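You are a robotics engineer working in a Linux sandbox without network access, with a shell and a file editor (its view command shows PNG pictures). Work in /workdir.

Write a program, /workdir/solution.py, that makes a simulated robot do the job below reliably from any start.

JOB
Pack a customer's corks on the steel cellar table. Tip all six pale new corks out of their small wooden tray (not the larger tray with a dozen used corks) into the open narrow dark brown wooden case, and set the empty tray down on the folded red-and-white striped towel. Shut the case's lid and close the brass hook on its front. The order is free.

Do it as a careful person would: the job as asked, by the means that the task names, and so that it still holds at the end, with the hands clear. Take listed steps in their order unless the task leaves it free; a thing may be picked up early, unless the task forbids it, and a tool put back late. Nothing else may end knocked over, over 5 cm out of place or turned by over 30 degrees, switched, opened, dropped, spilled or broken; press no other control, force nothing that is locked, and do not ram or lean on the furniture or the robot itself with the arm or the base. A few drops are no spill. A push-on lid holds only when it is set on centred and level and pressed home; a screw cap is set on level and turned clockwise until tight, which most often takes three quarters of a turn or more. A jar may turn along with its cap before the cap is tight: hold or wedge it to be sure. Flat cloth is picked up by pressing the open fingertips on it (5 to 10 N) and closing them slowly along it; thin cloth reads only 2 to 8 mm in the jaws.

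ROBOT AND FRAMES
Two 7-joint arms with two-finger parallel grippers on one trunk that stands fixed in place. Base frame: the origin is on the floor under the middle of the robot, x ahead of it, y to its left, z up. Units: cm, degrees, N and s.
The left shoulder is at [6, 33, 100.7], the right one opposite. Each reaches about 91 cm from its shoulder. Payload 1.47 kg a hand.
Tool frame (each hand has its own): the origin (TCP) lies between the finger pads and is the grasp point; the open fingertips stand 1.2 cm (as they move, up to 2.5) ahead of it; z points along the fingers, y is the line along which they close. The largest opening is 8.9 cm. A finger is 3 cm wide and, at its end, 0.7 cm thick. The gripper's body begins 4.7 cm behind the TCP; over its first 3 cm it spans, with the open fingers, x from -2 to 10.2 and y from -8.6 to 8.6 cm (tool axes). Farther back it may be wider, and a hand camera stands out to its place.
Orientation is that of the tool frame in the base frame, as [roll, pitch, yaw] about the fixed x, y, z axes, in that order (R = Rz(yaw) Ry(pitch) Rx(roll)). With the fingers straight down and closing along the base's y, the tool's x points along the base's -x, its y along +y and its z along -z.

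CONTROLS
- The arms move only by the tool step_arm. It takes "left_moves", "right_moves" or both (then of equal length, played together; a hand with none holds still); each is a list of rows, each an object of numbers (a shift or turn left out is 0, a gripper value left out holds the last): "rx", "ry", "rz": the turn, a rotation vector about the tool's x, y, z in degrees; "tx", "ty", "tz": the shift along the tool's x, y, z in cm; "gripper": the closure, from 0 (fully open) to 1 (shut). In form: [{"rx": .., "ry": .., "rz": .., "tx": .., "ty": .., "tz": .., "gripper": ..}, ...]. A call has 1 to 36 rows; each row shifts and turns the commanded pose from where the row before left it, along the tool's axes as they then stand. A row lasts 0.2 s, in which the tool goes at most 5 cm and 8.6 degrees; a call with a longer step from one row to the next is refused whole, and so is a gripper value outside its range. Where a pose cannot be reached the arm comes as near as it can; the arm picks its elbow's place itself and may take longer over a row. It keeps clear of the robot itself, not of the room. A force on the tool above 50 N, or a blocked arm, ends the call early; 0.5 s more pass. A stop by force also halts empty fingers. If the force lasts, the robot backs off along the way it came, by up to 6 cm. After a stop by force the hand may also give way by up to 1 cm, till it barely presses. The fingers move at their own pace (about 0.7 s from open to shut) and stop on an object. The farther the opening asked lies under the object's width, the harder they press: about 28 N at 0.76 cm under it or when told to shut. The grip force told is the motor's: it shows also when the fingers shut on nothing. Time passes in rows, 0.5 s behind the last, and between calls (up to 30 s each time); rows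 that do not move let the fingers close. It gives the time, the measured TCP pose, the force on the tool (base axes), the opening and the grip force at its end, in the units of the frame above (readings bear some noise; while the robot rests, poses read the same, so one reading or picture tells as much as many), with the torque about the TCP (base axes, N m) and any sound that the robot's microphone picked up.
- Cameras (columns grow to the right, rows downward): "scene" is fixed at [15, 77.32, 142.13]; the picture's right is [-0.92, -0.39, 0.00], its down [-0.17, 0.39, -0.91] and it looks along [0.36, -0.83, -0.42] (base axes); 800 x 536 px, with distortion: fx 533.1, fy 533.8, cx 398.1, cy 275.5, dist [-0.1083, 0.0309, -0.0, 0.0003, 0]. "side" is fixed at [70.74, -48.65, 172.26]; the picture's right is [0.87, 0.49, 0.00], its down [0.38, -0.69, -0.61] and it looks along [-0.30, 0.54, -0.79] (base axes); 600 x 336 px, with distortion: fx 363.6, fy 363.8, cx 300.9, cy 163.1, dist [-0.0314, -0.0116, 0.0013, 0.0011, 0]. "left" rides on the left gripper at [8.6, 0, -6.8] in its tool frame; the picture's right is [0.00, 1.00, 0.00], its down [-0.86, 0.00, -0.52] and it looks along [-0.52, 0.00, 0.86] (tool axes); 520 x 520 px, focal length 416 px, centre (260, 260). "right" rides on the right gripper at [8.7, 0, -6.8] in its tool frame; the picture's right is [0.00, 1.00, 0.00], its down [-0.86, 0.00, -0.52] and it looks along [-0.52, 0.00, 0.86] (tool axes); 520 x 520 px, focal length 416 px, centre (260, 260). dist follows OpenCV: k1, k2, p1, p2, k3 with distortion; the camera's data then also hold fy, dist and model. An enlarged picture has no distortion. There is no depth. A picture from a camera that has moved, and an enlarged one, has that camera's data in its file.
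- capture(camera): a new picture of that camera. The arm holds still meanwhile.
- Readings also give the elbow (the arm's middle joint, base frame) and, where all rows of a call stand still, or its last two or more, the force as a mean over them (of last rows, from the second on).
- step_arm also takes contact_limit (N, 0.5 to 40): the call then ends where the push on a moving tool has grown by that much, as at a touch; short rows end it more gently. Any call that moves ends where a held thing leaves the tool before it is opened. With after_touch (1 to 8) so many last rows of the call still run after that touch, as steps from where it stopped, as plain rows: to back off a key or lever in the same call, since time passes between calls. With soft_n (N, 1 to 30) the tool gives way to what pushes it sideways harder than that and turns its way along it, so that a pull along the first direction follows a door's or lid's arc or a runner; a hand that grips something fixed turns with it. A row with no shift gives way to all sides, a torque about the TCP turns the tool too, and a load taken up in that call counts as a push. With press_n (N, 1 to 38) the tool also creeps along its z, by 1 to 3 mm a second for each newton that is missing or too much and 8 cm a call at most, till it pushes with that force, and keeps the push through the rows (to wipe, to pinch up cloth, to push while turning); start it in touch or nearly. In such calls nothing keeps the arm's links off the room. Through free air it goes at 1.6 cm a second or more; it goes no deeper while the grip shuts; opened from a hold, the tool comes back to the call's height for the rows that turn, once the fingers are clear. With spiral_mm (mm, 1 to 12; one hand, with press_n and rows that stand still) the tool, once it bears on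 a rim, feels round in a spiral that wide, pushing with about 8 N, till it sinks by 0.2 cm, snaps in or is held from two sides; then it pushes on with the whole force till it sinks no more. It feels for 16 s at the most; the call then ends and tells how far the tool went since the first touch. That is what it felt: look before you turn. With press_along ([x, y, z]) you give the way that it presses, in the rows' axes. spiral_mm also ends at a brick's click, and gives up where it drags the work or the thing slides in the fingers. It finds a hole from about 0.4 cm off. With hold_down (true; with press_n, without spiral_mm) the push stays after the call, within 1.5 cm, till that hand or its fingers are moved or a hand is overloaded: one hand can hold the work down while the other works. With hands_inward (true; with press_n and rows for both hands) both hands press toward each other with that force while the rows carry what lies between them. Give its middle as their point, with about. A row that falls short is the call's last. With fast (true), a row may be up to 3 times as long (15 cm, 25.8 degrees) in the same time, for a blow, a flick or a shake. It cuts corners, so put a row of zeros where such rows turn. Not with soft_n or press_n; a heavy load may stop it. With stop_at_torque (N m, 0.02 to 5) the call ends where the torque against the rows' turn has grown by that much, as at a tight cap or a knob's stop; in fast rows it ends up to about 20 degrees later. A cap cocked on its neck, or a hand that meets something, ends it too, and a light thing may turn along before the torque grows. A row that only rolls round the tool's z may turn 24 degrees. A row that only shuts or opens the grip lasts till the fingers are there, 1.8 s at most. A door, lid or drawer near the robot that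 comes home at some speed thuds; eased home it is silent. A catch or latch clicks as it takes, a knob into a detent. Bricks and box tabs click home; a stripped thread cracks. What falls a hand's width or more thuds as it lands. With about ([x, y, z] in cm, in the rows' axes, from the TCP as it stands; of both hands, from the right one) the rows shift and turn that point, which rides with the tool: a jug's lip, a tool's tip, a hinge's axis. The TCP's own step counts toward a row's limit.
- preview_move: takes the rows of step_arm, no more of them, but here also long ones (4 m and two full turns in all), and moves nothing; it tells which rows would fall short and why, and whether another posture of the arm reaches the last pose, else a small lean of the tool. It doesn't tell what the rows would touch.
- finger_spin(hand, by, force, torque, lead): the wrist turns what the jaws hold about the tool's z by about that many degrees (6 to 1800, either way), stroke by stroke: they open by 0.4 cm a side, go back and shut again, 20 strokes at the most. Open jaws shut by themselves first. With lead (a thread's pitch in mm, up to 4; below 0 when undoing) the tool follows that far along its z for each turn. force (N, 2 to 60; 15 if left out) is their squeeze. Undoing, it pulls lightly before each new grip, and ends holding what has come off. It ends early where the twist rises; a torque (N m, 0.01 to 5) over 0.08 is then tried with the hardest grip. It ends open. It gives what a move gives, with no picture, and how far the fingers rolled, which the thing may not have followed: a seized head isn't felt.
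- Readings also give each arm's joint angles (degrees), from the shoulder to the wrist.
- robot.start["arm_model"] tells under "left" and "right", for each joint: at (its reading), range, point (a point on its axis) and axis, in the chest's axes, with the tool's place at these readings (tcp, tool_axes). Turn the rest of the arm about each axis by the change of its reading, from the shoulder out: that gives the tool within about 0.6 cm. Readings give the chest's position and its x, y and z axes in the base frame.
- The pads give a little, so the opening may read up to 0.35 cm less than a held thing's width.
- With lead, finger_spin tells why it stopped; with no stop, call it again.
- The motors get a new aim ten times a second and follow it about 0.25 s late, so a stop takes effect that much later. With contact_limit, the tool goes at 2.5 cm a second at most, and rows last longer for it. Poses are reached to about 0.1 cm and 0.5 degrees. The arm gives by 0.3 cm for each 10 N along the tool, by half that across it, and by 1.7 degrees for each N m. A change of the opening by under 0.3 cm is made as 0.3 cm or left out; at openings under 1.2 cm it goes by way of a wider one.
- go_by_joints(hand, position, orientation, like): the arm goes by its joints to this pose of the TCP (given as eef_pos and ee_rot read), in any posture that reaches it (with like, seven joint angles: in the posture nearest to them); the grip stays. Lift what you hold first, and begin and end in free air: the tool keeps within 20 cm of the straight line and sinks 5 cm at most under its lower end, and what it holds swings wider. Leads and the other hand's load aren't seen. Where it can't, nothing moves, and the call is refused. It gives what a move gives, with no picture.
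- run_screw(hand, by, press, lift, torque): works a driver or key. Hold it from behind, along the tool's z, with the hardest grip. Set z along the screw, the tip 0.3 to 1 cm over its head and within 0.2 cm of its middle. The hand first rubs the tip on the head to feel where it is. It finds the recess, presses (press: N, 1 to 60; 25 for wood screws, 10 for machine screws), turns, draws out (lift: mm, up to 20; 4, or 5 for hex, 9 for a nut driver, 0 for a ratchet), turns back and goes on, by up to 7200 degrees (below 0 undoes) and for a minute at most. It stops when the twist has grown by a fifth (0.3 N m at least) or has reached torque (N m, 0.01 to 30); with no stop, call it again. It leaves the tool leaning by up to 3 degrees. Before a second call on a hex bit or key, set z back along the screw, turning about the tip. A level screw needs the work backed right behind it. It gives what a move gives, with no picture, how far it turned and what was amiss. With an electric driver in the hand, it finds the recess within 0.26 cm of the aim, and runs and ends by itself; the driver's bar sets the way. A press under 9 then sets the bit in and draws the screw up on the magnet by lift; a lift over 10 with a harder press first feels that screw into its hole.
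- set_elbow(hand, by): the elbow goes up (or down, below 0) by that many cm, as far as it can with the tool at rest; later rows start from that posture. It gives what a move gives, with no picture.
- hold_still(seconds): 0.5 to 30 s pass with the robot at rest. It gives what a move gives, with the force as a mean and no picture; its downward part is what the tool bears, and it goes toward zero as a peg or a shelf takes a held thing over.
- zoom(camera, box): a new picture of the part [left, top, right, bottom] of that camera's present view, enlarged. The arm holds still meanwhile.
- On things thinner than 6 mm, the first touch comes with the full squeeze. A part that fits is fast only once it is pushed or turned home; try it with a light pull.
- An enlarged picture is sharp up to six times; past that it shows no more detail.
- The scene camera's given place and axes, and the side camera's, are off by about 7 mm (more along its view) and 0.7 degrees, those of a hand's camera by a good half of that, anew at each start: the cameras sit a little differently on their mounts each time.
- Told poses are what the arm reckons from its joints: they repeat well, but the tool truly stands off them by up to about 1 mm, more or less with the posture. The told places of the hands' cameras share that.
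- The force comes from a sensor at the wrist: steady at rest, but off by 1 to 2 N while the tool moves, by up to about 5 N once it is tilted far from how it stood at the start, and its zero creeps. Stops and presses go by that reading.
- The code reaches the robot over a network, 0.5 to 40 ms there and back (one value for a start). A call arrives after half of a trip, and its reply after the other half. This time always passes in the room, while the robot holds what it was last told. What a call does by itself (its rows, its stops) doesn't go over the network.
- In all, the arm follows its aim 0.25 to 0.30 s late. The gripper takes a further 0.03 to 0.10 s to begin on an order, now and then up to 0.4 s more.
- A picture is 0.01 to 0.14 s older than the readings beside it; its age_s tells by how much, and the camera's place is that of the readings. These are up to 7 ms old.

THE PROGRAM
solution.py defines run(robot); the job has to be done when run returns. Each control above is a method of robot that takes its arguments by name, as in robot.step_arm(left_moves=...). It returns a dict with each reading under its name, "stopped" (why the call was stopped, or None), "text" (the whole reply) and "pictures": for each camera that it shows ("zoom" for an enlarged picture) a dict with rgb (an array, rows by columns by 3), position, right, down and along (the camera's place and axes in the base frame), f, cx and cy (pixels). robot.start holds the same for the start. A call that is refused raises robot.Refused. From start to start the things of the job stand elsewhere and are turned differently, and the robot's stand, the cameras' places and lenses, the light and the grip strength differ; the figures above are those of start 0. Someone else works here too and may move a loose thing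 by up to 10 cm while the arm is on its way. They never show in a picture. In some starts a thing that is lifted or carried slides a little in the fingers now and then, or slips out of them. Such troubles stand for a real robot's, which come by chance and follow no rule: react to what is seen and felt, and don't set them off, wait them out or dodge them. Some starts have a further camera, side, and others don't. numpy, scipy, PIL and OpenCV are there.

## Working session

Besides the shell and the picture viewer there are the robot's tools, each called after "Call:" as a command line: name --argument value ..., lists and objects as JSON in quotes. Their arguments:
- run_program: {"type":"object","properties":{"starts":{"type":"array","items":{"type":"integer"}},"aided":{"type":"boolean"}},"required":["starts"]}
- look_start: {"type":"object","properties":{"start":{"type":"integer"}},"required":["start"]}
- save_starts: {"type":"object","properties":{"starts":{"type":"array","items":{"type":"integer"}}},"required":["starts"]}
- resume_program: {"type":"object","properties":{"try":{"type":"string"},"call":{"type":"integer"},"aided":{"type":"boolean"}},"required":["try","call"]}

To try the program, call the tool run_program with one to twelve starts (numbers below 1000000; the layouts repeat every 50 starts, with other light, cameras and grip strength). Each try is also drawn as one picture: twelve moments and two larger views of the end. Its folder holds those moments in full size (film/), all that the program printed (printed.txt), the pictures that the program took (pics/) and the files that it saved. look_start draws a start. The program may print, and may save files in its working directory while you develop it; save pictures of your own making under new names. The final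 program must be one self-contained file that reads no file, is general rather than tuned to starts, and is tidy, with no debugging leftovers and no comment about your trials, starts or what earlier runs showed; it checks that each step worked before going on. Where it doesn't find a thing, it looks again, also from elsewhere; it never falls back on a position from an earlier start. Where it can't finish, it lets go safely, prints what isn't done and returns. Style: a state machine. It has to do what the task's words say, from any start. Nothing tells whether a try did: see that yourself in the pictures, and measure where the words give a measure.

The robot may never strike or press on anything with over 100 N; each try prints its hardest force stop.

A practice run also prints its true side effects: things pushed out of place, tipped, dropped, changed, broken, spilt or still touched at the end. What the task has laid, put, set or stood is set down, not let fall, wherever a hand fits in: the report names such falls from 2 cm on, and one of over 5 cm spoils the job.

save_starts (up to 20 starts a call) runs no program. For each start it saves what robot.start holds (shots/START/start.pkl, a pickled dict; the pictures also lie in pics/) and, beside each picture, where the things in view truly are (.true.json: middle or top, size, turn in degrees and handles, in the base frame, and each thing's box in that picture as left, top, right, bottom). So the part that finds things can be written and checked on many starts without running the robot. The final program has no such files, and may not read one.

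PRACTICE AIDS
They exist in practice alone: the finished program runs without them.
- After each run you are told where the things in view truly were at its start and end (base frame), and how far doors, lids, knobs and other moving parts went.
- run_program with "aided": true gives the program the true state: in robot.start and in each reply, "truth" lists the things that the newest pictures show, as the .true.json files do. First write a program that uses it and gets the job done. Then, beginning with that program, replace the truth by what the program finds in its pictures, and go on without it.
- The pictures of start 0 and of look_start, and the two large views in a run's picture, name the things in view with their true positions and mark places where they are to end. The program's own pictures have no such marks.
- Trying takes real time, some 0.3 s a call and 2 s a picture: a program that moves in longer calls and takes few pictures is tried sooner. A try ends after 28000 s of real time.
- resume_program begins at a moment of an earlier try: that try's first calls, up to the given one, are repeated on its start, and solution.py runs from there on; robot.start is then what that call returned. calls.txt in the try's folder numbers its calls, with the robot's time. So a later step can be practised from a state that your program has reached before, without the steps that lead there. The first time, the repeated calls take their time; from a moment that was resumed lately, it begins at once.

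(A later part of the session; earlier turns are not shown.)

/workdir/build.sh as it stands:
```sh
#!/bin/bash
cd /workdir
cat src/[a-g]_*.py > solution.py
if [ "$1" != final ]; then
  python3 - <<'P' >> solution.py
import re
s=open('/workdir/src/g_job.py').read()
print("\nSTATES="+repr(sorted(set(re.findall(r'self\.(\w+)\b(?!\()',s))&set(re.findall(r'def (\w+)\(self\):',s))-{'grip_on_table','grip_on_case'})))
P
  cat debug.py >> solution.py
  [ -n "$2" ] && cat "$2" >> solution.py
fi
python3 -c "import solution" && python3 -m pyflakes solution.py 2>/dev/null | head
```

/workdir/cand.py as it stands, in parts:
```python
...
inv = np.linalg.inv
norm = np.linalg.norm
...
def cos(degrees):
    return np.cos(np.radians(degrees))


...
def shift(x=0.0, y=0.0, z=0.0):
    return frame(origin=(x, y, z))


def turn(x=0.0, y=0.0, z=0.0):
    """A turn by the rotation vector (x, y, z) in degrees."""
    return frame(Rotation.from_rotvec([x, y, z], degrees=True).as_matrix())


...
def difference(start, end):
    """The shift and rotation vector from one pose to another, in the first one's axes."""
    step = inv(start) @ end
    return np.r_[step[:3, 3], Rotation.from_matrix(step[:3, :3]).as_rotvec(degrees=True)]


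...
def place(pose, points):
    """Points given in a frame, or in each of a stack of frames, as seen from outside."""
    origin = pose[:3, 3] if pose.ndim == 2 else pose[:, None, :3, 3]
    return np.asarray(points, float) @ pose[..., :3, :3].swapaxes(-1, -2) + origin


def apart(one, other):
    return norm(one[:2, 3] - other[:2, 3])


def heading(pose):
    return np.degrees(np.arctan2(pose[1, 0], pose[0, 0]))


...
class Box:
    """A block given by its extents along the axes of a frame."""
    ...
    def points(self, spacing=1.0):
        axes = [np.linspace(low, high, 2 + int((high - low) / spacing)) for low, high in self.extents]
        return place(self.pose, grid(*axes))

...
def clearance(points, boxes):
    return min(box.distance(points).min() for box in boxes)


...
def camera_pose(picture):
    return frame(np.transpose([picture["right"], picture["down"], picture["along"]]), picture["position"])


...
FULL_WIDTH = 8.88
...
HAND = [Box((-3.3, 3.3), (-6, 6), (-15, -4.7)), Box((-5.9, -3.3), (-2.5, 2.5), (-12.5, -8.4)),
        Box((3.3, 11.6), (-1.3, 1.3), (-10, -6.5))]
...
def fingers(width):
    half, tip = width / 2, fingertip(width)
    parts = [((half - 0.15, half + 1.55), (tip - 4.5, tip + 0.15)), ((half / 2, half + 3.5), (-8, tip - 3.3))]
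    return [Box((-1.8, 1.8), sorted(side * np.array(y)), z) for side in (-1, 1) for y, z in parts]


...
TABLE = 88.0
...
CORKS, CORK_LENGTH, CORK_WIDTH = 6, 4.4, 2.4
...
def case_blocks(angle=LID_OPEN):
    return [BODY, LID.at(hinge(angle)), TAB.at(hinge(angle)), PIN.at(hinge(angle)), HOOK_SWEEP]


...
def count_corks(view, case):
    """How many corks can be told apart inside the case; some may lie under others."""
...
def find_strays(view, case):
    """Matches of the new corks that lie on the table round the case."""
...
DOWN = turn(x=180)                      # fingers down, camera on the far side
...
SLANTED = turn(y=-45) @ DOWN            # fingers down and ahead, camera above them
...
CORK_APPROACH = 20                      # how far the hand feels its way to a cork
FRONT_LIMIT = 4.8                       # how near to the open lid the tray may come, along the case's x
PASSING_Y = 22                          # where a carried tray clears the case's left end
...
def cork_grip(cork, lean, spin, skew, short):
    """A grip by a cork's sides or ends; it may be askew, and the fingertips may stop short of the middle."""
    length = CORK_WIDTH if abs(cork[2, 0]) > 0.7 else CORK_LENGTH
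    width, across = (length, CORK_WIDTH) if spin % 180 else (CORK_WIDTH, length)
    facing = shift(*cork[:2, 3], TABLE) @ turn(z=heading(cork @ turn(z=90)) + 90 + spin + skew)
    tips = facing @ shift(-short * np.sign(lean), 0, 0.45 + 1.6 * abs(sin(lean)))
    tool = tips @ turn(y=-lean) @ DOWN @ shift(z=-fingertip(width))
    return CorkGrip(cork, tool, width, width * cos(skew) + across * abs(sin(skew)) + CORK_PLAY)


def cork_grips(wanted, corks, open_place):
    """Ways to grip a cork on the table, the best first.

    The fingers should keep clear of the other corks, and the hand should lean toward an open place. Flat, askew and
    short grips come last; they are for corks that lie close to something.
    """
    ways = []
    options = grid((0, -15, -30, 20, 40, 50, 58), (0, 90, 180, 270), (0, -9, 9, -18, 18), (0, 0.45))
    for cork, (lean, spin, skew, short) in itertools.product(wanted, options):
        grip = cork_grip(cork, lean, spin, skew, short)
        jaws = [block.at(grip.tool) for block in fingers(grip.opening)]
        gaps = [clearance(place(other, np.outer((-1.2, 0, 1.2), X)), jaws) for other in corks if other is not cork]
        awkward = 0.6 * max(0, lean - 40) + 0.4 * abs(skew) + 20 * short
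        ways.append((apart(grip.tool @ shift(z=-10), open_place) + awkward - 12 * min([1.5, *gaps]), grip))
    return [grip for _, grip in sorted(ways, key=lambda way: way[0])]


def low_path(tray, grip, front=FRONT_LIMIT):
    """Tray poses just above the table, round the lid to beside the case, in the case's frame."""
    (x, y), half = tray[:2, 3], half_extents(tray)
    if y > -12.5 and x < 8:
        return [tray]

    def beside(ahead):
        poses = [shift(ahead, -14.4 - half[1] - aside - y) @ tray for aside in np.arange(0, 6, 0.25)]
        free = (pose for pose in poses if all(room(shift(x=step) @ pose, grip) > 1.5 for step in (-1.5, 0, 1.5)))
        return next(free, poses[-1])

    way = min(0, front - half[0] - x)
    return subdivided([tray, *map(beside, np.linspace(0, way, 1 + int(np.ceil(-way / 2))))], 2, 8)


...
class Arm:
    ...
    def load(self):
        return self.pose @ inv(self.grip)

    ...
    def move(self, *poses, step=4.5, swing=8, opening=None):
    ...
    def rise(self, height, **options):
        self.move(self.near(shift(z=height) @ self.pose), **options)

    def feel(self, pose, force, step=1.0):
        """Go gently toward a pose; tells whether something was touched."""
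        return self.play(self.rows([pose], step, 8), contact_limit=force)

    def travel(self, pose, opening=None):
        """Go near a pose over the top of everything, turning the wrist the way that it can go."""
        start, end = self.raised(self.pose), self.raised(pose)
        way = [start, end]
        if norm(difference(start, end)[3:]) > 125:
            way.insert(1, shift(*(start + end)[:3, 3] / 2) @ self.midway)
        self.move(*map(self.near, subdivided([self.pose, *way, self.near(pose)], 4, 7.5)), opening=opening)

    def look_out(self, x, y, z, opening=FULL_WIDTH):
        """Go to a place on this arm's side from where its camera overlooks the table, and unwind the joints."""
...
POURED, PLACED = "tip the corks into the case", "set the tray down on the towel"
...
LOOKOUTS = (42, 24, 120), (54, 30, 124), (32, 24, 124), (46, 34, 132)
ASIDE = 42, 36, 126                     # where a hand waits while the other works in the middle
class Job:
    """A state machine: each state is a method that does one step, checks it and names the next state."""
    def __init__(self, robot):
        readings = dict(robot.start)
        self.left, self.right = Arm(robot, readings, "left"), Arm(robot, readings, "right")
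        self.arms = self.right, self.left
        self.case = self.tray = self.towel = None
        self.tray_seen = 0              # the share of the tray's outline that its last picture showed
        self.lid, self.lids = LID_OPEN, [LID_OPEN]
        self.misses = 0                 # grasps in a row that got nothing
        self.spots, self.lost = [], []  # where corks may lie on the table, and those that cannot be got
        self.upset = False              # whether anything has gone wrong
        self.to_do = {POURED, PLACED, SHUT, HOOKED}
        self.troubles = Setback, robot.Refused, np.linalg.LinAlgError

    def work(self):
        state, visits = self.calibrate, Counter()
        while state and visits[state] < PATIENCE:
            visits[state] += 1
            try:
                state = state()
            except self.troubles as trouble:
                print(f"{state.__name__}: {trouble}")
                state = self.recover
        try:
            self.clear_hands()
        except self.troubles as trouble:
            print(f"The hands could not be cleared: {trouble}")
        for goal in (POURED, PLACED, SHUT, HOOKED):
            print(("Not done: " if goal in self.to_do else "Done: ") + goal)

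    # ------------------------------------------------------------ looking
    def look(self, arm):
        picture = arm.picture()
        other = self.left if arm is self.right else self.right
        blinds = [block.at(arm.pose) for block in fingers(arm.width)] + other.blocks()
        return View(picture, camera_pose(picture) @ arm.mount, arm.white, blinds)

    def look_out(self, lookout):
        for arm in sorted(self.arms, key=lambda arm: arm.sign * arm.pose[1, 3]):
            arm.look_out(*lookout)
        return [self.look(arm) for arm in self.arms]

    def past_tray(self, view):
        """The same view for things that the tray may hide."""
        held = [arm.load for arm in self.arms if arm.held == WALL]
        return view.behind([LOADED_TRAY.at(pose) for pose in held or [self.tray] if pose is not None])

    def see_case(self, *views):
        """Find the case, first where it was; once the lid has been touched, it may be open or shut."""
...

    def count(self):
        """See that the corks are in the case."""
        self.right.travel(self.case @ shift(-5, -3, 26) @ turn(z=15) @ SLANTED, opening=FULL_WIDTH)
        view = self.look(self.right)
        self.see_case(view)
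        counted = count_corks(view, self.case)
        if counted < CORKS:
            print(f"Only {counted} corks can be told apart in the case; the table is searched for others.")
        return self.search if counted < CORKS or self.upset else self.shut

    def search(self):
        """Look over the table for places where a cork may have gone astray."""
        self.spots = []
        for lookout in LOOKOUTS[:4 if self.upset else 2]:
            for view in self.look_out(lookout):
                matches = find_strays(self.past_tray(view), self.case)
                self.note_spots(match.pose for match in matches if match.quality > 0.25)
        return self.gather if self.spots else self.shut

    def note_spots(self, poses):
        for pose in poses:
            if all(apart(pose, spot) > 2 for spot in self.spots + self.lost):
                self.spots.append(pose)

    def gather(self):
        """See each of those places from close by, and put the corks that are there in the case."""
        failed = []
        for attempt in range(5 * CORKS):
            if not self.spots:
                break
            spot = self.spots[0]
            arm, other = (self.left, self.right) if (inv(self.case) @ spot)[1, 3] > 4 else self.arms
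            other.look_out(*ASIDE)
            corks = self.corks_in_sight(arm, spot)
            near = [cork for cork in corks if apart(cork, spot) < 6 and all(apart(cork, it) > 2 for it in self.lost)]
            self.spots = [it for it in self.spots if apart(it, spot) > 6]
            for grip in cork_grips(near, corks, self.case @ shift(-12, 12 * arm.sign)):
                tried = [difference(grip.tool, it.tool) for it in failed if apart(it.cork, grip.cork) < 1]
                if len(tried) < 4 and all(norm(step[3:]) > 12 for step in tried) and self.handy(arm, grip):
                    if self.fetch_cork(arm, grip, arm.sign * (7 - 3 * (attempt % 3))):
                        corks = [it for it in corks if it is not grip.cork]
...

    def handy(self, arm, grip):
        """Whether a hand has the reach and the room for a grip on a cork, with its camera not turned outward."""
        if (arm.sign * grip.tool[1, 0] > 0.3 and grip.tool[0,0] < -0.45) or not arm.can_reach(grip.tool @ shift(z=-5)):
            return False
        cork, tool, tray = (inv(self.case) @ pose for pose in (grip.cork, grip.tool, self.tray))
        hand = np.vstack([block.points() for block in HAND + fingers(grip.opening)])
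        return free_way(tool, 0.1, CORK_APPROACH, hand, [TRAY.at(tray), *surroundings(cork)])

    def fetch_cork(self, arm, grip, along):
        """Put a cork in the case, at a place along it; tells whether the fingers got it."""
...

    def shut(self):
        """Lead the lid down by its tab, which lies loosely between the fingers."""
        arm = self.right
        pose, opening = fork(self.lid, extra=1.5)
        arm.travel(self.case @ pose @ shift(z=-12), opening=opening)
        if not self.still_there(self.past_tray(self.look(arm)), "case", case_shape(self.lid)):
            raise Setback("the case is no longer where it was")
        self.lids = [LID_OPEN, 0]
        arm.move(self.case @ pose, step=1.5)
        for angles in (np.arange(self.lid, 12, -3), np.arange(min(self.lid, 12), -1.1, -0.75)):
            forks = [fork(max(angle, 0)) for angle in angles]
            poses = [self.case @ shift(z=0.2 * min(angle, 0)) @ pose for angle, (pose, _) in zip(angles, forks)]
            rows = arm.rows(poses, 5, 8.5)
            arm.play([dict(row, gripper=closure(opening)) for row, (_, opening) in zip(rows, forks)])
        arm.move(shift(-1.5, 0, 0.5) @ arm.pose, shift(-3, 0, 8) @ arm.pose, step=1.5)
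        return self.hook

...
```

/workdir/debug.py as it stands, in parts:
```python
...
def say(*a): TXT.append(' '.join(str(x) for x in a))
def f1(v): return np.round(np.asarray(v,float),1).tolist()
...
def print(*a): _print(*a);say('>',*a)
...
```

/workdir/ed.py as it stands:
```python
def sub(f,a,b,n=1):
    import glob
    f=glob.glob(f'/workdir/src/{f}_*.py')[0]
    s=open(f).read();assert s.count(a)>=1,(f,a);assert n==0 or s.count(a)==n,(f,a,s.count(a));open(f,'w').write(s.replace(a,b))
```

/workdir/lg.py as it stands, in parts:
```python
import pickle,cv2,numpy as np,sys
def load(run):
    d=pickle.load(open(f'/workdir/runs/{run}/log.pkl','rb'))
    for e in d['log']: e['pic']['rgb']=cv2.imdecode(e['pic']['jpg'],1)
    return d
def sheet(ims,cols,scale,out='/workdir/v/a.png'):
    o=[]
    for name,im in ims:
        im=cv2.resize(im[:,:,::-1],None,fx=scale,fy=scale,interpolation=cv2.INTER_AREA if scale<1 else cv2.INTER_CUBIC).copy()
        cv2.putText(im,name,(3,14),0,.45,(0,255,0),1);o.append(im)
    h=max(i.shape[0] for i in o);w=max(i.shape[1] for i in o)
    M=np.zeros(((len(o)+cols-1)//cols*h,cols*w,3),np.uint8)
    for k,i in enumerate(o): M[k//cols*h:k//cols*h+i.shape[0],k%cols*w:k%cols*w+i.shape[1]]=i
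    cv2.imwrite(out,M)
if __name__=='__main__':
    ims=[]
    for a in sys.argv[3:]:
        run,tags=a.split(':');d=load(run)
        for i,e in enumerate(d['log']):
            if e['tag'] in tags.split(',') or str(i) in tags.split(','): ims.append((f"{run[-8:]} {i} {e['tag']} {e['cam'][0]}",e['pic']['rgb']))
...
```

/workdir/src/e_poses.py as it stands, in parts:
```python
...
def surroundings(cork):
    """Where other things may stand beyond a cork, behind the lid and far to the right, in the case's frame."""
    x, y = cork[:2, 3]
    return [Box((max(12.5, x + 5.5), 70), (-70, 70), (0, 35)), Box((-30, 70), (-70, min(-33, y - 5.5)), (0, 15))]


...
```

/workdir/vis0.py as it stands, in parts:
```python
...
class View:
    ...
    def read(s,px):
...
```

```bash
cd /workdir; cat > /tmp/e2.py <<'E'
from ed import sub
sub('e','shift(-short * np.sign(lean), 0, 0.45','shift(-short * np.sign(lean) * cos(lean) ** 2, 0, 0.45')
sub('e','(0, -9, 9, -18, 18), (0, 0.45))','(0, -9, 9, -18, 18), (0, 0.9))')
sub('e','+ 20 * short','+ 10 * short')
sub('e','''def low_path(''','''def raking(x, y):
    """The shut fingers in the case's frame, slanting in from the front and the side, a tip's edge low at a place."""
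    return shift(x, y, 1.0) @ turn(z=-42 * np.sign(y)) @ turn(y=-52) @ DOWN @ shift(1.4, 0, -2.5)


def low_path(''')
s=open('src/g_job.py').read()
a=s.index('    def count(self)');b=s.index('    def handy')
s=s[:a]+'''    def count(self):
        """See that the corks are in the case."""
        self.right.travel(self.case @ shift(-5, -3, 26) @ turn(z=15) @ SLANTED, opening=FULL_WIDTH)
        view = self.look(self.right)
        self.see_case(view)
        self.counted = count_corks(view, self.case)
        return self.search if self.counted < CORKS or self.upset else self.shut

    def search(self):
        """Look over the table for places where a cork may have gone astray."""
        self.spots = []
        for lookout in LOOKOUTS[:4 if self.upset else 2]:
            for view in self.look_out(lookout):
                matches = find_strays(self.past_tray(view), self.case)
                self.note_spots(match.pose for match in matches if match.quality > 0.25)
        return self.gather if self.spots else self.shut

    def note_spots(self, poses):
        for pose in poses:
            if all(apart(pose, spot) > 2 for spot in self.spots + self.lost):
                self.spots.append(pose)

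    def gather(self):
        """See each of those places from close by, and put the corks that are there in the case."""
        failed, fetched, rakes = [], 0, 0
        for _ in range(5 * CORKS):
            if not self.spots:
                break
            spot = self.spots[0]
            arm, other = (self.left, self.right) if (inv(self.case) @ spot)[1, 3] > 4 else self.arms
            other.look_out(*ASIDE)
            corks = self.corks_in_sight(arm, spot)
            near = [cork for cork in corks if apart(cork, spot) < 6 and all(apart(cork, it) > 2 for it in self.lost)]
            self.spots = [it for it in self.spots if apart(it, spot) > 6]
            grip = self.fresh_grip(arm, near, corks, failed)
            if grip is None and near and rakes < CORKS and self.rake(arm, near[0]):
                rakes += 1
            elif grip is None:
                self.lost += near
            elif self.fetch_cork(arm, grip, arm.sign * (7 - 3 * (fetched % 3))):
                corks = [it for it in corks if it is not grip.cork]
                fetched += 1
            else:
                failed.append(grip)
            self.note_spots(corks)
        if self.lost or self.spots:
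            self.to_do.add(POURED)
        self.left.look_out(*ASIDE)
        return self.count if fetched else self.shut

    def corks_in_sight(self, arm, spot):
        """The corks round a place on which two pictures agree; what lies below the table seems to move."""
        earlier, corks = [], []
        for back, aside in ((11, 8), (5, 4), (8, -6)):
            arm.look_out(spot[0, 3] - back, arm.sign * spot[1, 3] + aside, TABLE + 24)
            matches = [it for it in find_strays(self.past_tray(self.look(arm)), self.case) if it.quality > 0.25]
            pairs = [pair for pair in itertools.product(matches, earlier) if apart(pair[0].pose, pair[1].pose) < 1.2]
            corks += filter(sure, map(best_of, pairs))
            earlier += matches
        poses = [match.pose for match in sorted(corks, key=lambda match: -match.quality)]
        return [pose for index, pose in enumerate(poses) if all(apart(pose, it) > 1.8 for it in poses[:index])]

    def fresh_grip(self, arm, wanted, corks, failed):
        """The best grip on one of the wanted corks that the hand can make and that has not failed yet."""
        for grip in cork_grips(wanted, corks, self.case @ shift(-12, 12 * arm.sign)):
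            tried = [difference(grip.tool, it.tool) for it in failed if apart(it.cork, grip.cork) < 1]
            if len(tried) < 4 and all(norm(step[3:]) > 12 for step in tried) and self.handy(arm, grip):
                return grip
        return None

'''+s[b:]
s=s.replace('''    def shut(self):
''','''    def rake(self, arm, cork):
        """Draw a cork forward from beside the lid, where the hand has no room; tells whether it lay there."""
        x, y = (inv(self.case) @ cork)[:2, 3]
        if not (0 < x < 10.5 and 12.5 < arm.sign * y < 24):
            return False
        y = arm.sign * max(arm.sign * y, RAKE_Y)
        behind, ahead = self.case @ raking(x + 3, y), self.case @ raking(1, y)
        arm.travel(shift(z=3) @ behind @ shift(z=-CORK_APPROACH), opening=0)
        if not arm.feel(shift(z=3) @ behind, force=3):
            arm.feel(behind, force=2, step=0.5)
            arm.feel(ahead, force=5, step=0.5)
        arm.move(arm.near(arm.pose @ shift(z=-CORK_APPROACH)), step=3)
        self.note_spots([self.case @ shift(-1, y)])
        return True

    def shut(self):
''')
open('src/g_job.py','w').write(s)
sub('e','''FRONT_LIMIT = 4.8 ''','''RAKE_Y = 14.6                           # where the shut fingertips just pass the case's end
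FRONT_LIMIT = 4.8 ''')
sub('g','''        self.upset = False ''','''        self.counted = 0                # how many corks were told apart in the case
        self.upset = False ''')
sub('g','''            print(("Not done: " if goal in self.to_do else "Done: ") + goal)
''','''            if goal in self.to_do:
                print(f"Not done: {goal}")
            elif goal == POURED and self.counted < CORKS:
                print(f"Not confirmed: {goal} ({self.counted} told apart in the case, none found outside it)")
            else:
                print(f"Done: {goal}")
''')
E
PYTHONPATH=. python3 /tmp/e2.py; cat src/[a-g]_*.py > cand.py; python3 t40.py | cut -c1-900 | tail -7
python3 - <<'E'
import sys;sys.path.insert(0,'/workdir')
from cand import *
blade=np.vstack([b.points(.3) for b in(Box((-1.4,1.6),(-.65,.65),(.9,2.5)),Box((-1.4,1.6),(-1.4,1.4),(-4.7,.9)))])
for x in(1,4,7,10,13.5):
    T=raking(x,-14.6);o=[]
    for P in [blade]+[b.points(.5) for b in HAND+fingers(0)[1::2]]:
        o.append(round(min(clearance(place(S,P),case_blocks()) for S in [T]+[shift(z=3)@T@shift(z=-b) for b in range(0,21,2)]),2))
    pts=place(T,np.vstack([blade]+[b.points() for b in HAND]));print(x,o,'maxx',pts[:,0].max().round(1),'minz',pts[:,2].min().round(1),'wrist',place(T,[0,0,-24.7]).round(1),'low side',place(T,[-5.9,0,-12.5]).round(1))
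E
```

```text
free 0.91 140
end 0.66 87
front 0.59 73
cpu 0.5102309029966666
[(56, -8, 1, 98), (48, 6, -15, 19), (67, -9, -1, 80), (50, 6, -16, 7), (57, -8, 2, 97), (56, -8, 7, 126), (60, -8, 0, 56), (52, -8, -9, 55), (70, 6, -15, 160), (59, 9, 10, 143), (55, 7, -14, 14), (65, -8, 4, 103), (45, 9, -4, 170), (52, 6, -16, 4), (68, 4, -15, 35), (54, -9, 3, 30), (48, 6, -16, 12), (62, -9, -6, 61), (65, 7, -14, 42), (46, -7, -5, 73), (63, -8, 5, 93), (66, 8, 11, 128), (54, 9, 3, 83), (57, 7, -15, 41), (65, 7, -15, 18), (55, -8, 1, 102), (71, 8, -15, 164), (50, 7, -18, 83), (57, -8, 1, 54), (68, -9, 4, 48), (50, -8, -2, 65), (70, 2, -15, 28), (61, 9, -15, 168), (68, -9, 1, 29), (53, -8, 9, 103), (59, -8, 2, 86), (68, 5, -15, 132), (54, 9, -2, 127), (63, -8, 1, 71), (70, -9, -2, 82)]
IK 50 [-8.  9.] [ 0.8 -0.3 -0.5] [ 0.5 -0.2  0.8] [ -46. -114.  -71.  179.  -33.   70.  -17.] 43.7
bad 1 227
1 [np.float64(0.38), np.float64(0.54), np.float64(7.19), np.float64(4.8), np.float64(0.0), np.float64(2.52)] maxx 2.9 minz 1.0 wrist [-14.3 -28.4  18.8] low side [ -9.8 -24.4   6.7]
4 [np.float64(0.38), np.float64(0.32), np.float64(6.77), np.float64(3.54), np.float64(0.0), np.float64(2.52)] maxx 5.9 minz 1.0 wrist [-11.3 -28.4  18.8] low side [ -6.8 -24.4   6.7]
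7 [np.float64(0.68), np.float64(0.32), np.float64(6.77), np.float64(1.35), np.float64(0.0), np.float64(2.52)] maxx 8.9 minz 1.0 wrist [ -8.3 -28.4  18.8] low side [ -3.8 -24.4   6.7]
10 [np.float64(1.78), np.float64(0.32), np.float64(6.77), np.float64(0.52), np.float64(0.0), np.float64(3.11)] maxx 11.9 minz 1.0 wrist [ -5.3 -28.4  18.8] low side [ -0.8 -24.4   6.7]
13.5 [np.float64(3.77), np.float64(0.0), np.float64(6.77), np.float64(2.51), np.float64(1.68), np.float64(5.1)] maxx 15.4 minz 1.0 wrist [ -1.8 -28.4  18.8] low side [  2.7 -24.4   6.7]
```

```bash
cd /workdir; python3 - <<'E'
from ed import sub
sub('e','turn(z=-42 * np.sign(y))','turn(z=-46 * np.sign(y))')
E
cat > skip.py <<'E'

_next=Job.next_step
def next_step(self):
    self.to_do-={POURED,PLACED};self.upset=True
    return _next(self)
Job.next_step=next_step
_rk=Job.rake
def rake(self,a,c):
    say('  !! rake',f1(place(inv(self.case),c[:3,3])),round(heading(c)));r=_rk(self,a,c);say('  !! raked',r);return r
Job.rake=rake
E
./build.sh dev skip.py; sed -n 66,80p runs/032_start81079/calls.txt | tr '\n' '|'
```

```text
66 125.0 s step_arm|67 126.2 s step_arm|68 126.2 s capture|69 128.6 s step_arm|70 130.8 s step_arm|71 131.7 s step_arm|72 133.0 s step_arm|73 134.3 s step_arm|74 134.3 s capture|75 137.6 s step_arm|76 137.6 s capture|77 145.0 s step_arm|78 148.9 s step_arm|79 148.9 s capture|80 149.0 s capture|
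```

Call:
resume_program --try "032_start81079" --call 80 --aided true

```text
start 81079: the program ran to its end; ended at 185 s after 24 calls; force stops 0; side effects: none; picture: runs/034_start81079/film.png
truly, at the start (base frame, cm): cork tray middle [64.7, -20.4, 89.1], turned -170.0 degrees; presentation case middle [65.8, 3.0, 91.7], turned -90.0 degrees; new cork middle [68.6, -16.8, 90.8], turned 140.0 degrees; new cork middle [64.2, -17.6, 90.8], turned -167.0 degrees; new cork middle [59.8, -18.4, 90.8], turned -114.0 degrees; new cork middle [69.6, -22.3, 90.8], turned 175.0 degrees; new cork middle [65.2, -23.1, 90.8], turned -88.0 degrees; new cork middle [60.8, -23.9, 90.8], turned 45.0 degrees; folded tea towel middle [61.5, 27.3, 88.8], turned 107.0 degrees; sommelier case lid middle [73.8, 3.0, 100.9], turned to 105.0 degrees (shut 0.0, open 105.0); sommelier case hook middle [59.3, 4.6, 92.6], turned to 70.0 degrees (shut 0.0, open 70.0)
truly, at the end (base frame, cm): cork tray middle [61.0, 27.2, 90.8], turned -90.0 degrees; presentation case middle [65.8, 3.0, 91.7], turned -90.0 degrees; new cork middle [72.7, -11.1, 89.2], turned -104.0 degrees; new cork middle [66.7, 13.1, 89.8], turned -83.0 degrees; new cork middle [69.4, 6.3, 89.9], turned -180.0 degrees; new cork middle [74.9, -16.9, 89.1], turned -142.0 degrees; new cork middle [65.8, 6.6, 89.8], turned -117.0 degrees; new cork middle [67.4, 1.2, 89.8], turned -156.0 degrees; folded tea towel middle [61.5, 27.3, 88.8], turned 107.0 degrees; sommelier case lid middle [73.8, 3.0, 100.9], turned to 105.0 degrees (shut 0.0, open 105.0); sommelier case hook middle [59.3, 4.6, 92.6], turned to 70.0 degrees (shut 0.0, open 70.0); measuring jug middle [62.3, -37.9, 95.2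], turned -90.0 degrees; cellar sample bottle middle [62.3, -55.0, 103.0], turned 90.0 degrees
truly, parts that move: sommelier case lid turns from 0 (shut) to 105 (open) degrees: 105 at the start, 105 to 105 on the way, 105 at the end; sommelier case hook turns from 0 (shut) to 70 (open) degrees: 70 at the start, 70 to 70 on the way, 70 at the end; cork mill front roller turns from 0 (shut) to 360 (open) degrees: 0 at the start, 0 to 0 on the way, 0 at the end; cork mill drawer slides from 0 (shut) to 120 (open) mm: 0 at the start, 0 to 0 on the way, 0 at the end; cork mill rear roller turns from 0 (shut) to 360 (open) degrees: 0 at the start, 0 to 0 on the way, 0 at the end; cork mill crank turns from 0 (shut) to 360 (open) degrees: 0 at the start, 0 to 0 on the way, 0 at the end
Not found: towel
Not done: tip the corks into the case
Not done: set the tray down on the towel
Not done: shut the lid
Not done: close the hook
```

```bash
cd /workdir; cat >> skip.py <<'E'
Job.see_towel=lambda self,*v: setattr(self,'towel',np.eye(4)) or True
E
./build.sh dev skip.py
```

```text
(no output)
```

Call:
resume_program --try "032_start81079" --call 80 --aided true

```text
start 81079: the program ran to its end; ended at 642 s after 235 calls; force stops 0; side effects: none; picture: runs/035_start81079/film.png
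truly, at the start (base frame, cm): cork tray middle [64.7, -20.4, 89.1], turned -170.0 degrees; presentation case middle [65.8, 3.0, 91.7], turned -90.0 degrees; new cork middle [68.6, -16.8, 90.8], turned 140.0 degrees; new cork middle [64.2, -17.6, 90.8], turned -167.0 degrees; new cork middle [59.8, -18.4, 90.8], turned -114.0 degrees; new cork middle [69.6, -22.3, 90.8], turned 175.0 degrees; new cork middle [65.2, -23.1, 90.8], turned -88.0 degrees; new cork middle [60.8, -23.9, 90.8], turned 45.0 degrees; folded tea towel middle [61.5, 27.3, 88.8], turned 107.0 degrees; sommelier case lid middle [73.8, 3.0, 100.9], turned to 105.0 degrees (shut 0.0, open 105.0); sommelier case hook middle [59.3, 4.6, 92.6], turned to 70.0 degrees (shut 0.0, open 70.0)
truly, at the end (base frame, cm): cork tray middle [61.0, 27.2, 90.8], turned -90.0 degrees; presentation case middle [65.8, 2.7, 91.7], turned -89.0 degrees; new cork middle [67.5, -4.4, 89.8], turned -179.0 degrees; new cork middle [66.5, 12.8, 89.8], turned -82.0 degrees; new cork middle [69.4, 6.0, 89.9], turned -179.0 degrees; new cork middle [74.9, -16.9, 89.1], turned -142.0 degrees; new cork middle [65.7, 6.2, 89.8], turned -116.0 degrees; new cork middle [67.4, 0.9, 89.8], turned -154.0 degrees; folded tea towel middle [61.5, 27.3, 88.8], turned 107.0 degrees; sommelier case lid middle [65.7, 2.6, 96.3], turned to -0.0 degrees (shut 0.0, open 105.0); sommelier case hook middle [59.3, 3.0, 94.1], turned to 0.0 degrees (shut 0.0, open 70.0)
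truly, parts that move: sommelier case lid turns from 0 (shut) to 105 (open) degrees: 105 at the start, -0 to 105 on the way, -0 at the end; sommelier case hook turns from 0 (shut) to 70 (open) degrees: 70 at the start, -0 to 70 on the way, 0 at the end; cork mill front roller turns from 0 (shut) to 360 (open) degrees: 0 at the start, 0 to 0 on the way, 0 at the end; cork mill rear roller turns from 0 (shut) to 360 (open) degrees: 0 at the start, 0 to 0 on the way, 0 at the end; cork mill drawer slides from 0 (shut) to 120 (open) mm: 0 at the start, 0 to 0 on the way, 0 at the end; cork mill crank turns from 0 (shut) to 360 (open) degrees: 0 at the start, 0 to 0 on the way, 0 at the end
Not done: tip the corks into the case
Done: set the tray down on the towel
Done: shut the lid
Done: close the hook
```

```bash
cd /workdir; sed -n '/^gather/,/^shut/p' runs/035_start81079/debug.txt | cut -c1-170 | grep -v '^  #[0-9]* [lr]$'
```

```text
gather 199.8
  #16 r [0.50 1.00] [0.58 0.97]
  #17 r [0.50 1.00] [0.49 1.00] [0.67 1.00]
  !! fetch [9.0, -19.9, 1.2] 123 4.4 6.0 z [0.6, 0.3, -0.8] cam [0.7, 0.3, 0.6]
    r 226.0 [-0.6, 0.6, 0.6] 5.99  stopped in row 19 (right hand): the force on the tool changed by as mu
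  !! got False
  #19 r [0.50 1.00] [0.67 0.97]
  #20 r [0.66 0.82] [0.58 1.00] [0.67 0.97]
  !! rake [7.0, -14.1, 1.2] 166
    r 259.4 [-0.2, 0.2, 0.2] 0.0  stopped in row 6 (right hand): the force on the tool changed by as muc
  !! raked True
  #25 r [0.51 1.00] [0.60 0.97]
  #26 r [0.57 1.00] [0.57 0.97] [0.60 0.97]
  !! rake [9.1, -20.0, 1.2] 130
    r 299.8 [0.0, 1.0, 1.3] 0.0  stopped in row 16 (right hand): the force on the tool changed by as mu
  !! raked True
  #28 r [0.56 1.00] [0.46 0.97]
  #29 r [0.51 0.63]
  !! fetch [-2.6, -13.7, 1.2] -2 4.4 5.7 z [0.0, 0.3, -0.9] cam [0.0, 0.9, 0.3]
  !! got True
  #31 r [0.50 1.00]
  #32 r [0.65 0.82]
  #35 r [0.54 1.00]
  !! fetch [9.1, -20.0, 1.2] 129 4.4 6.2 z [0.2, 0.3, -0.9] cam [0.5, 0.8, 0.3]
    r 379.2 [-1.3, 0.6, 0.9] 6.16  stopped in row 19 (right hand): the force on the tool changed by as mu
  !! got False
  #37 r [0.50 1.00]
  #38 r [0.57 1.00]
  !! rake [9.1, -20.0, 1.2] 130
    r 404.9 [-0.4, 0.1, 1.3] 0.0  stopped in row 14 (right hand): the force on the tool changed by as mu
  !! raked True
  #40 r [0.64 1.00]
  #41 r [0.64 1.00] [0.52 1.00]
  #43 r [0.50 1.00]
  #44 r [0.54 1.00]
  !! rake [9.1, -20.0, 1.2] 129
    r 438.7 [-0.6, 0.5, 1.7] 0.0  stopped in row 14 (right hand): the force on the tool changed by as mu
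  !! raked True
  #46 r [0.56 1.00]
  #47 r [0.56 1.00] [0.51 1.00]
  #49 r [0.50 1.00]
  #50 r [0.50 1.00] [0.49 1.00]
  !! fetch [9.0, -19.9, 1.2] 122 4.4 6.2 z [0.5, 0.1, -0.9] cam [-0.8, -0.2, -0.5]
    r 471.6 [-1.2, 0.9, 0.8] 6.24  stopped in row 19 (right hand): the force on the tool changed by as mu
  !! got False
  #52 r [0.49 1.00]
  #53 r [0.50 1.00]
  !! rake [9.0, -19.9, 1.2] 129
    r 495.6 [0.1, 1.0, 1.1] 0.0  stopped in row 14 (right hand): the force on the tool changed by as mu
  !! raked True
  #55 r [0.48 1.00]
  #56 r [0.48 1.00]
  #58 r [0.51 1.00]
  #59 r [0.51 1.00] [0.49 1.00]
  !! fetch [9.0, -19.8, 1.2] 123 4.4 6.2 z [0.3, 0.1, -1.0] cam [-0.9, -0.2, -0.3]
    r 527.0 [-0.8, -0.3, 1.3] 6.27  stopped in row 19 (right hand): the force on the tool changed by as mu
  !! got False
  #61 r [0.48 1.00]
  #62 r [0.56 1.00]
  !! rake [9.1, -19.9, 1.2] 129
    r 550.1 [0.4, 0.0, 3.3] 0.0  stopped in row 15 (right hand): the force on the tool changed by as mu
  !! raked True
  #64 r [0.49 1.00]
  #65 r [0.50 1.00]
  #67 r [0.49 1.00]
  #68 r [0.56 1.00]
count 572.8
  #69 r [0.50 0.95] [0.48 0.95] case[-0.2, -0.1, -0.1] corks 5
search 578.8
shut 603.4
```

```bash
cd /workdir; python3 lg.py 3 0.75 035_start81079:16,17,31
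```

```text
(no output)
```

View /workdir/v/a.png

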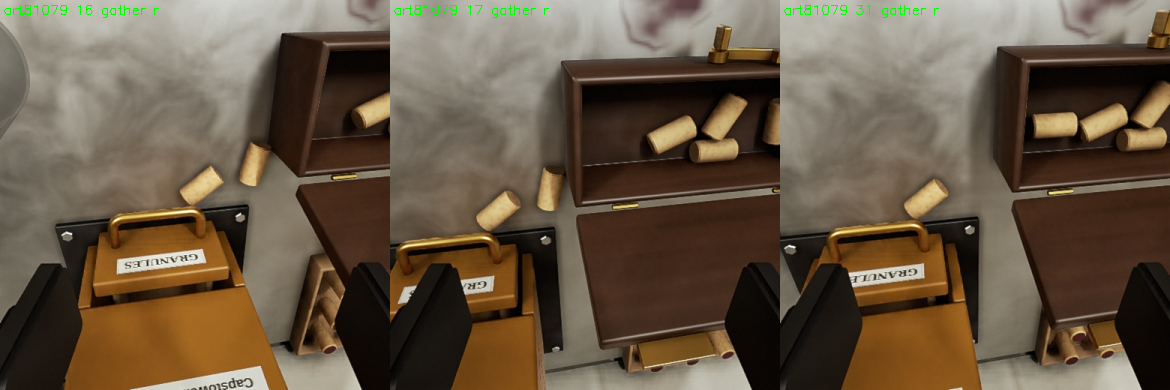

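```bash
cd /workdir; awk '$2>286 && $2<304' runs/035_start81079/calls.txt | tr '\n' '|'; echo; awk '$2>250 && $2<272' runs/035_start81079/calls.txt | tr '\n' '|'; echo; python3 - <<'E'
import sys;sys.path.insert(0,'/workdir')
from cand import *
for back in(4,6):
    T=shift(z=3)@raking(12.1,-20)@shift(z=-back)
    for n,b in zip(('body','low','cam'),HAND):
        p=place(T,b.points());k=p[:,0].argmax();print(back,n,p[k].round(1),p[p[:,1].argmin()].round(1))
    print(' wrist',place(T,[0,0,-24.7]).round(1))
E
ls runs/035_start81079/film; grep -o '"name": "cork mill[^}]*}' shots/*/pics/000_scene.true.json | head -3 | cut -c1-300
```

```text
146 286.1 s step_arm|147 286.1 s capture|148 293.1 s step_arm|149 299.8 s step_arm|150 301.8 s step_arm|151 302.9 s step_arm|
130 257.4 s step_arm|131 259.4 s step_arm|132 263.7 s step_arm|133 265.7 s step_arm|134 270.3 s step_arm|
4 body [ 11.7 -28.4  14.6] [  2.7 -36.6  15.7]
4 low [  4.2 -30.5  11.7] [  0.6 -33.7  12.2]
4 cam [ 11.3 -22.5  22.2] [  5.5 -27.7  17.9]
 wrist [ -5.5 -35.9  24.3]
6 body [ 10.5 -29.5  15.8] [  1.5 -37.6  17. ]
6 low [  3.  -31.6  12.9] [ -0.6 -34.8  13.4]
6 cam [ 10.1 -23.5  23.5] [  4.3 -28.8  19.1]
 wrist [ -6.7 -36.9  25.5]
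00_149s.png
01_174s.png
02_208s.png
03_239s.png
04_272s.png
05_311s.png
06_372s.png
07_415s.png
08_464s.png
09_516s.png
10_603s.png
11_642s.png
```

```bash
cd /workdir; cat > t43.py <<'E'
from cand import *
import json,lg
case=shift(65.8,3,88);ims=[]
for n,box in(('scene',(480,150,800,470)),('side',None)):
    d=json.load(open(f'runs/032_start81079/pics/000_{n}.json'));im=cv2.imread(f'runs/032_start81079/pics/000_{n}.png')[:,:,::-1].copy()
    K=np.array([[d['f'],0,d['cx']],[0,d.get('fy',d['f']),d['cy']],[0,0,1.]]);P=inv(camera_pose(d))
    pr=lambda p:cv2.projectPoints(place(P,place(case,np.array(p,float))),np.zeros(3),np.zeros(3),K,np.array(d['dist'],float))[0][:,0]
    s=2;im=cv2.resize(im,None,fx=s,fy=s,interpolation=cv2.INTER_CUBIC)
    for x,c in((12,(0,255,0)),(15,(0,200,255))):
        for y in(-15,-28):
            q=pr([[x,y,z] for z in range(0,31,5)])*s
            for a in q: cv2.circle(im,tuple(int(v) for v in a),2,c,-1)
    m=pr([[14,-22,14]])[0]*s;a=np.maximum(0,(m-[220,230]).astype(int));ims.append((n,im[a[1]:a[1]+460,a[0]:a[0]+440]))
lg.sheet(ims,2,1.0)
E
python3 t43.py
```

```text
(no output)
```

View /workdir/v/a.png

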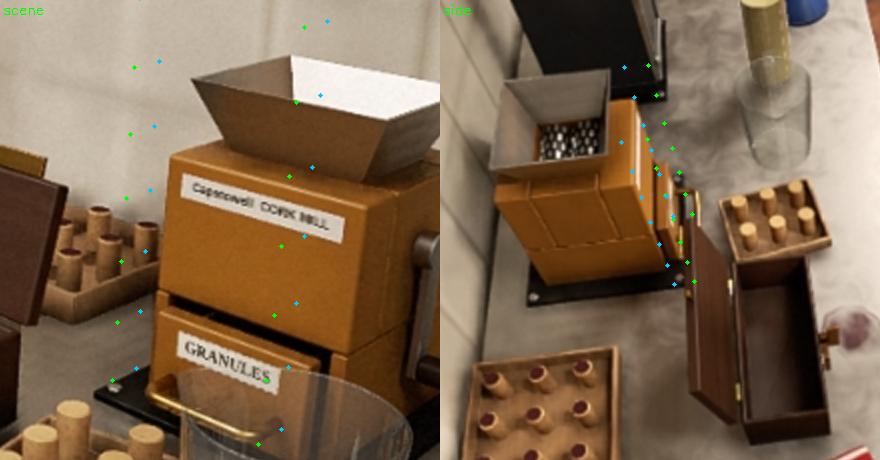

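```bash
cd /workdir; cat > /tmp/e3.py <<'E'
from ed import sub
s=open('src/e_poses.py').read()
a=s.index('def raking');b=s.index('def low_path')
s=s[:a]+'''def raking(x, y):
    """The shut fingers in the case's frame with a tip's edge low beside the case; the nearer, the more askew."""
    yaw = np.interp(abs(y), (RAKE_Y, RAKE_Y + 6), (46, 0))
    return shift(x, y, 1.0) @ turn(z=-yaw * np.sign(y)) @ turn(y=-52) @ DOWN @ shift(1.4, 0, -2.5)


'''+s[b:]
open('src/e_poses.py','w').write(s)
s=open('src/g_job.py').read()
a=s.index('    def rake');b=s.index('    def shut(self)')
s=s[:a]+'''    def rake(self, arm, cork):
        """Draw a cork forward from beside the lid, where there is no room to grip it; tells whether it lay there."""
        x, y = (inv(self.case) @ cork)[:2, 3]
        if not (0 < x < LID_BACK and 12.5 < arm.sign * y < 26):
            return False
        y = arm.sign * max(arm.sign * y, RAKE_Y)
        behind = self.case @ raking(min(x + 3, LID_BACK), y)
        arm.travel(shift(z=3) @ behind @ shift(z=-CORK_APPROACH), opening=0)
        if not arm.feel(shift(z=3) @ behind, force=3):
            arm.feel(behind, force=2, step=0.5)
            arm.feel(self.case @ raking(1, y), force=8, step=0.5)
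        arm.move(arm.near(arm.pose @ shift(z=-CORK_APPROACH)), step=3)
        self.note_spots([self.case @ shift(-1, y)])
        return True

'''+s[b:]
open('src/g_job.py','w').write(s)
sub('e','''RAKE_Y = 14.6 ''','''LID_BACK = 10                           # how far back the open lid leans, along the case's x
RAKE_Y = 14.6 ''')
sub('e','max(12.5, x + 5.5)','max(LID_BACK + 2.5, x + 5.5)')
E
PYTHONPATH=. python3 /tmp/e3.py; cat src/[a-g]_*.py > cand.py; python3 - <<'E'
import sys;sys.path.insert(0,'/workdir')
from cand import *
blade=np.vstack([b.points(.3) for b in(Box((-1.4,1.6),(-.65,.65),(.9,2.5)),Box((-1.4,1.6),(-1.4,1.4),(-4.7,.9)))])
H=np.vstack([b.points(.5) for b in HAND]);K=np.vstack([b.points(.5) for b in fingers(0)[1::2]])
for y in(-14.6,-16,-17.5,-19,-20.6,-23,-26):
    W=[raking(x,y) for x in range(1,11)]+[shift(z=3)@raking(x,y)@shift(z=-b) for x in(3,10) for b in range(0,21,2)]+[raking(1,y)@shift(z=-b) for b in range(0,21,2)]
    P=np.vstack([place(S,H) for S in W]);low=P[P[:,2]<15]
    print(y,[round(float(min(clearance(place(S,Q),case_blocks()) for S in W)),2) for Q in(blade,K,H)],'outmost low y',low[:,1].min().round(1),'maxx',P[:,0].max().round(1))
E
./build.sh dev skip.py
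```

```text
-14.6 [0.32, 0.12, 0.54] outmost low y -34.4 maxx 12.4
-16 [1.9, 1.01, 0.88] outmost low y -33.0 maxx 11.5
-17.5 [3.48, 2.05, 1.11] outmost low y -31.5 maxx 11.4
-19 [5.01, 3.21, 1.23] outmost low y -29.3 maxx 11.2
-20.6 [6.7, 4.6, 2.1] outmost low y -26.6 maxx 10.9
-23 [9.1, 7.0, 4.5] outmost low y -29.0 maxx 10.9
-26 [12.1, 10.0, 7.5] outmost low y -32.0 maxx 10.9
```

```bash
cd /workdir; python3 - <<'E'
from ed import sub
sub('g','''        arm.travel(shift(z=3) @ behind @ shift(z=-CORK_APPROACH), opening=0)
        if not arm.feel(shift(z=3) @ behind, force=3):
            arm.feel(behind, force=2, step=0.5)
            arm.feel(self.case @ raking(1, y), force=8, step=0.5)
        arm.move(arm.near(arm.pose @ shift(z=-CORK_APPROACH)), step=3)
''','''        arm.travel(shift(z=CORK_APPROACH) @ behind, opening=0)
        arm.feel(behind, force=3)
        if arm.pose[2, 3] < behind[2, 3] + 2:
            arm.feel(self.case @ raking(1, y), force=8, step=0.5)
        arm.rise(CORK_APPROACH, step=3)
''')
E
cat src/[a-g]_*.py > cand.py; python3 - <<'E'
import sys;sys.path.insert(0,'/workdir')
from cand import *
blade=np.vstack([b.points(.3) for b in(Box((-1.4,1.6),(-.65,.65),(.9,2.5)),Box((-1.4,1.6),(-1.4,1.4),(-4.7,.9)))])
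H=np.vstack([b.points(.5) for b in HAND]);K=np.vstack([b.points(.5) for b in fingers(0)[1::2]])
for y in(-14.6,-16,-17.5,-19):
    W=[shift(z=b)@raking(x,y) for x in(1,3,5,7,9,10) for b in range(0,21,1)]
    P=np.vstack([place(S,H) for S in W]);low=P[P[:,2]<15]
    print(y,[round(float(min(clearance(place(S,Q),case_blocks()) for S in W)),2) for Q in(blade,K,H)],'outmost low y',low[:,1].min().round(1),'maxx',P[:,0].max().round(1))
E
./build.sh dev skip.py
```

```text
-14.6 [0.32, 0.12, 0.54] outmost low y -29.5 maxx 12.4
-16 [1.9, 1.01, 0.88] outmost low y -29.5 maxx 11.5
-17.5 [3.48, 2.05, 1.11] outmost low y -29.0 maxx 11.4
-19 [5.01, 3.21, 1.23] outmost low y -28.0 maxx 11.2
```

Call:
resume_program --try "032_start81079" --call 80 --aided true

```text
start 81079: the program ran to its end; ended at 645 s after 226 calls; force stops 0; side effects: none; picture: runs/036_start81079/film.png
truly, at the start (base frame, cm): cork tray middle [64.7, -20.4, 89.1], turned -170.0 degrees; presentation case middle [65.8, 3.0, 91.7], turned -90.0 degrees; new cork middle [68.6, -16.8, 90.8], turned 140.0 degrees; new cork middle [64.2, -17.6, 90.8], turned -167.0 degrees; new cork middle [59.8, -18.4, 90.8], turned -114.0 degrees; new cork middle [69.6, -22.3, 90.8], turned 175.0 degrees; new cork middle [65.2, -23.1, 90.8], turned -88.0 degrees; new cork middle [60.8, -23.9, 90.8], turned 45.0 degrees; folded tea towel middle [61.5, 27.3, 88.8], turned 107.0 degrees; sommelier case lid middle [73.8, 3.0, 100.9], turned to 105.0 degrees (shut 0.0, open 105.0); sommelier case hook middle [59.3, 4.6, 92.6], turned to 70.0 degrees (shut 0.0, open 70.0)
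truly, at the end (base frame, cm): cork tray middle [61.0, 27.2, 90.8], turned -90.0 degrees; presentation case middle [65.8, 2.6, 91.7], turned -89.0 degrees; new cork middle [67.4, -4.6, 89.8], turned -177.0 degrees; new cork middle [66.5, 12.7, 89.8], turned -81.0 degrees; new cork middle [69.4, 5.9, 89.9], turned -179.0 degrees; new cork middle [74.9, -16.9, 89.1], turned -142.0 degrees; new cork middle [65.7, 6.1, 89.8], turned -115.0 degrees; new cork middle [67.4, 0.8, 89.8], turned -154.0 degrees; folded tea towel middle [61.5, 27.3, 88.8], turned 107.0 degrees; sommelier case lid middle [65.7, 2.5, 96.3], turned to -0.0 degrees (shut 0.0, open 105.0); sommelier case hook middle [59.3, 2.9, 94.1], turned to 0.0 degrees (shut 0.0, open 70.0)
truly, parts that move: sommelier case lid turns from 0 (shut) to 105 (open) degrees: 105 at the start, -0 to 105 on the way, -0 at the end; sommelier case hook turns from 0 (shut) to 70 (open) degrees: 70 at the start, -0 to 70 on the way, 0 at the end; cork mill front roller turns from 0 (shut) to 360 (open) degrees: 0 at the start, 0 to 0 on the way, 0 at the end; cork mill rear roller turns from 0 (shut) to 360 (open) degrees: 0 at the start, 0 to 0 on the way, 0 at the end; cork mill drawer slides from 0 (shut) to 120 (open) mm: 0 at the start, 0 to 0 on the way, -0 at the end; cork mill crank turns from 0 (shut) to 360 (open) degrees: 0 at the start, 0 to 0 on the way, 0 at the end
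count: the right arm fell short of its aim
Not confirmed: tip the corks into the case (5 told apart in the case, none found outside it)
Done: set the tray down on the towel
Done: shut the lid
Done: close the hook
```

```bash
cd /workdir; sed -n '/^gather/,/^shut/p' runs/036_start81079/debug.txt | cut -c1-110 | grep -v '^  #[0-9]* [lr]'
```

```text
gather 200.6
  !! fetch [9.1, -20.0, 1.2] 129 4.4 6.2 z [0.6, 0.2, -0.8] cam [0.7, 0.3, 0.6]
    r 229.6 [-1.6, 0.9, 1.3] 6.19  stopped in row 19 (right hand): the force on the tool changed by as mu
  !! got False
  !! rake [6.9, -14.2, 1.2] 166
    r 260.2 [-0.3, 0.4, 0.8] 0.0  stopped in row 21 (right hand): the force on the tool changed by as mu
  !! raked True
  !! fetch [9.1, -19.9, 1.2] 129 4.4 6.2 z [0.2, 0.3, -0.9] cam [0.5, 0.8, 0.3]
    r 300.7 [-1.5, -0.1, 1.5] 6.19  stopped in row 18 (right hand): the force on the tool changed by as mu
  !! got False
  !! fetch [-2.4, -13.7, 1.2] -1 4.4 5.7 z [0.0, 0.3, -0.9] cam [0.0, 0.9, 0.3]
  !! got True
  !! rake [9.2, -19.9, 1.2] 130
    r 381.2 [-0.1, 1.2, 0.1] 0.0  stopped in row 19 (right hand): the force on the tool changed by as mu
  !! raked True
  !! rake [9.1, -20.0, 1.2] 129
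    r 419.0 [-0.7, 1.4, -0.1] 0.0  stopped in row 20 (right hand): the force on the tool changed by as mu
  !! raked True
  !! rake [9.1, -20.0, 1.2] 130
    r 458.9 [-0.7, 1.4, 0.5] 0.0  stopped in row 19 (right hand): the force on the tool changed by as mu
  !! raked True
  !! rake [9.1, -20.0, 1.2] 130
    r 502.9 [-0.7, 1.1, 0.1] 0.0  stopped in row 19 (right hand): the force on the tool changed by as mu
  !! raked True
  !! rake [9.0, -19.9, 1.2] 129
    r 541.2 [-0.5, 0.9, 0.5] 0.0  stopped in row 20 (right hand): the force on the tool changed by as mu
  !! raked True
count 566.7
  !! FellShort('the right arm fell short of its aim') ('r', [61.4, -8.0, 113.9], [175.7, -50.8, -93.0, 40.6, -
> count: the right arm fell short of its aim
recover 569.0
survey 569.0
   joints right [15.5, -17.1, -6.4, 96.5, 8.2, 98.7, -169.3] None
count 575.8
search 582.1
shut 606.8
```

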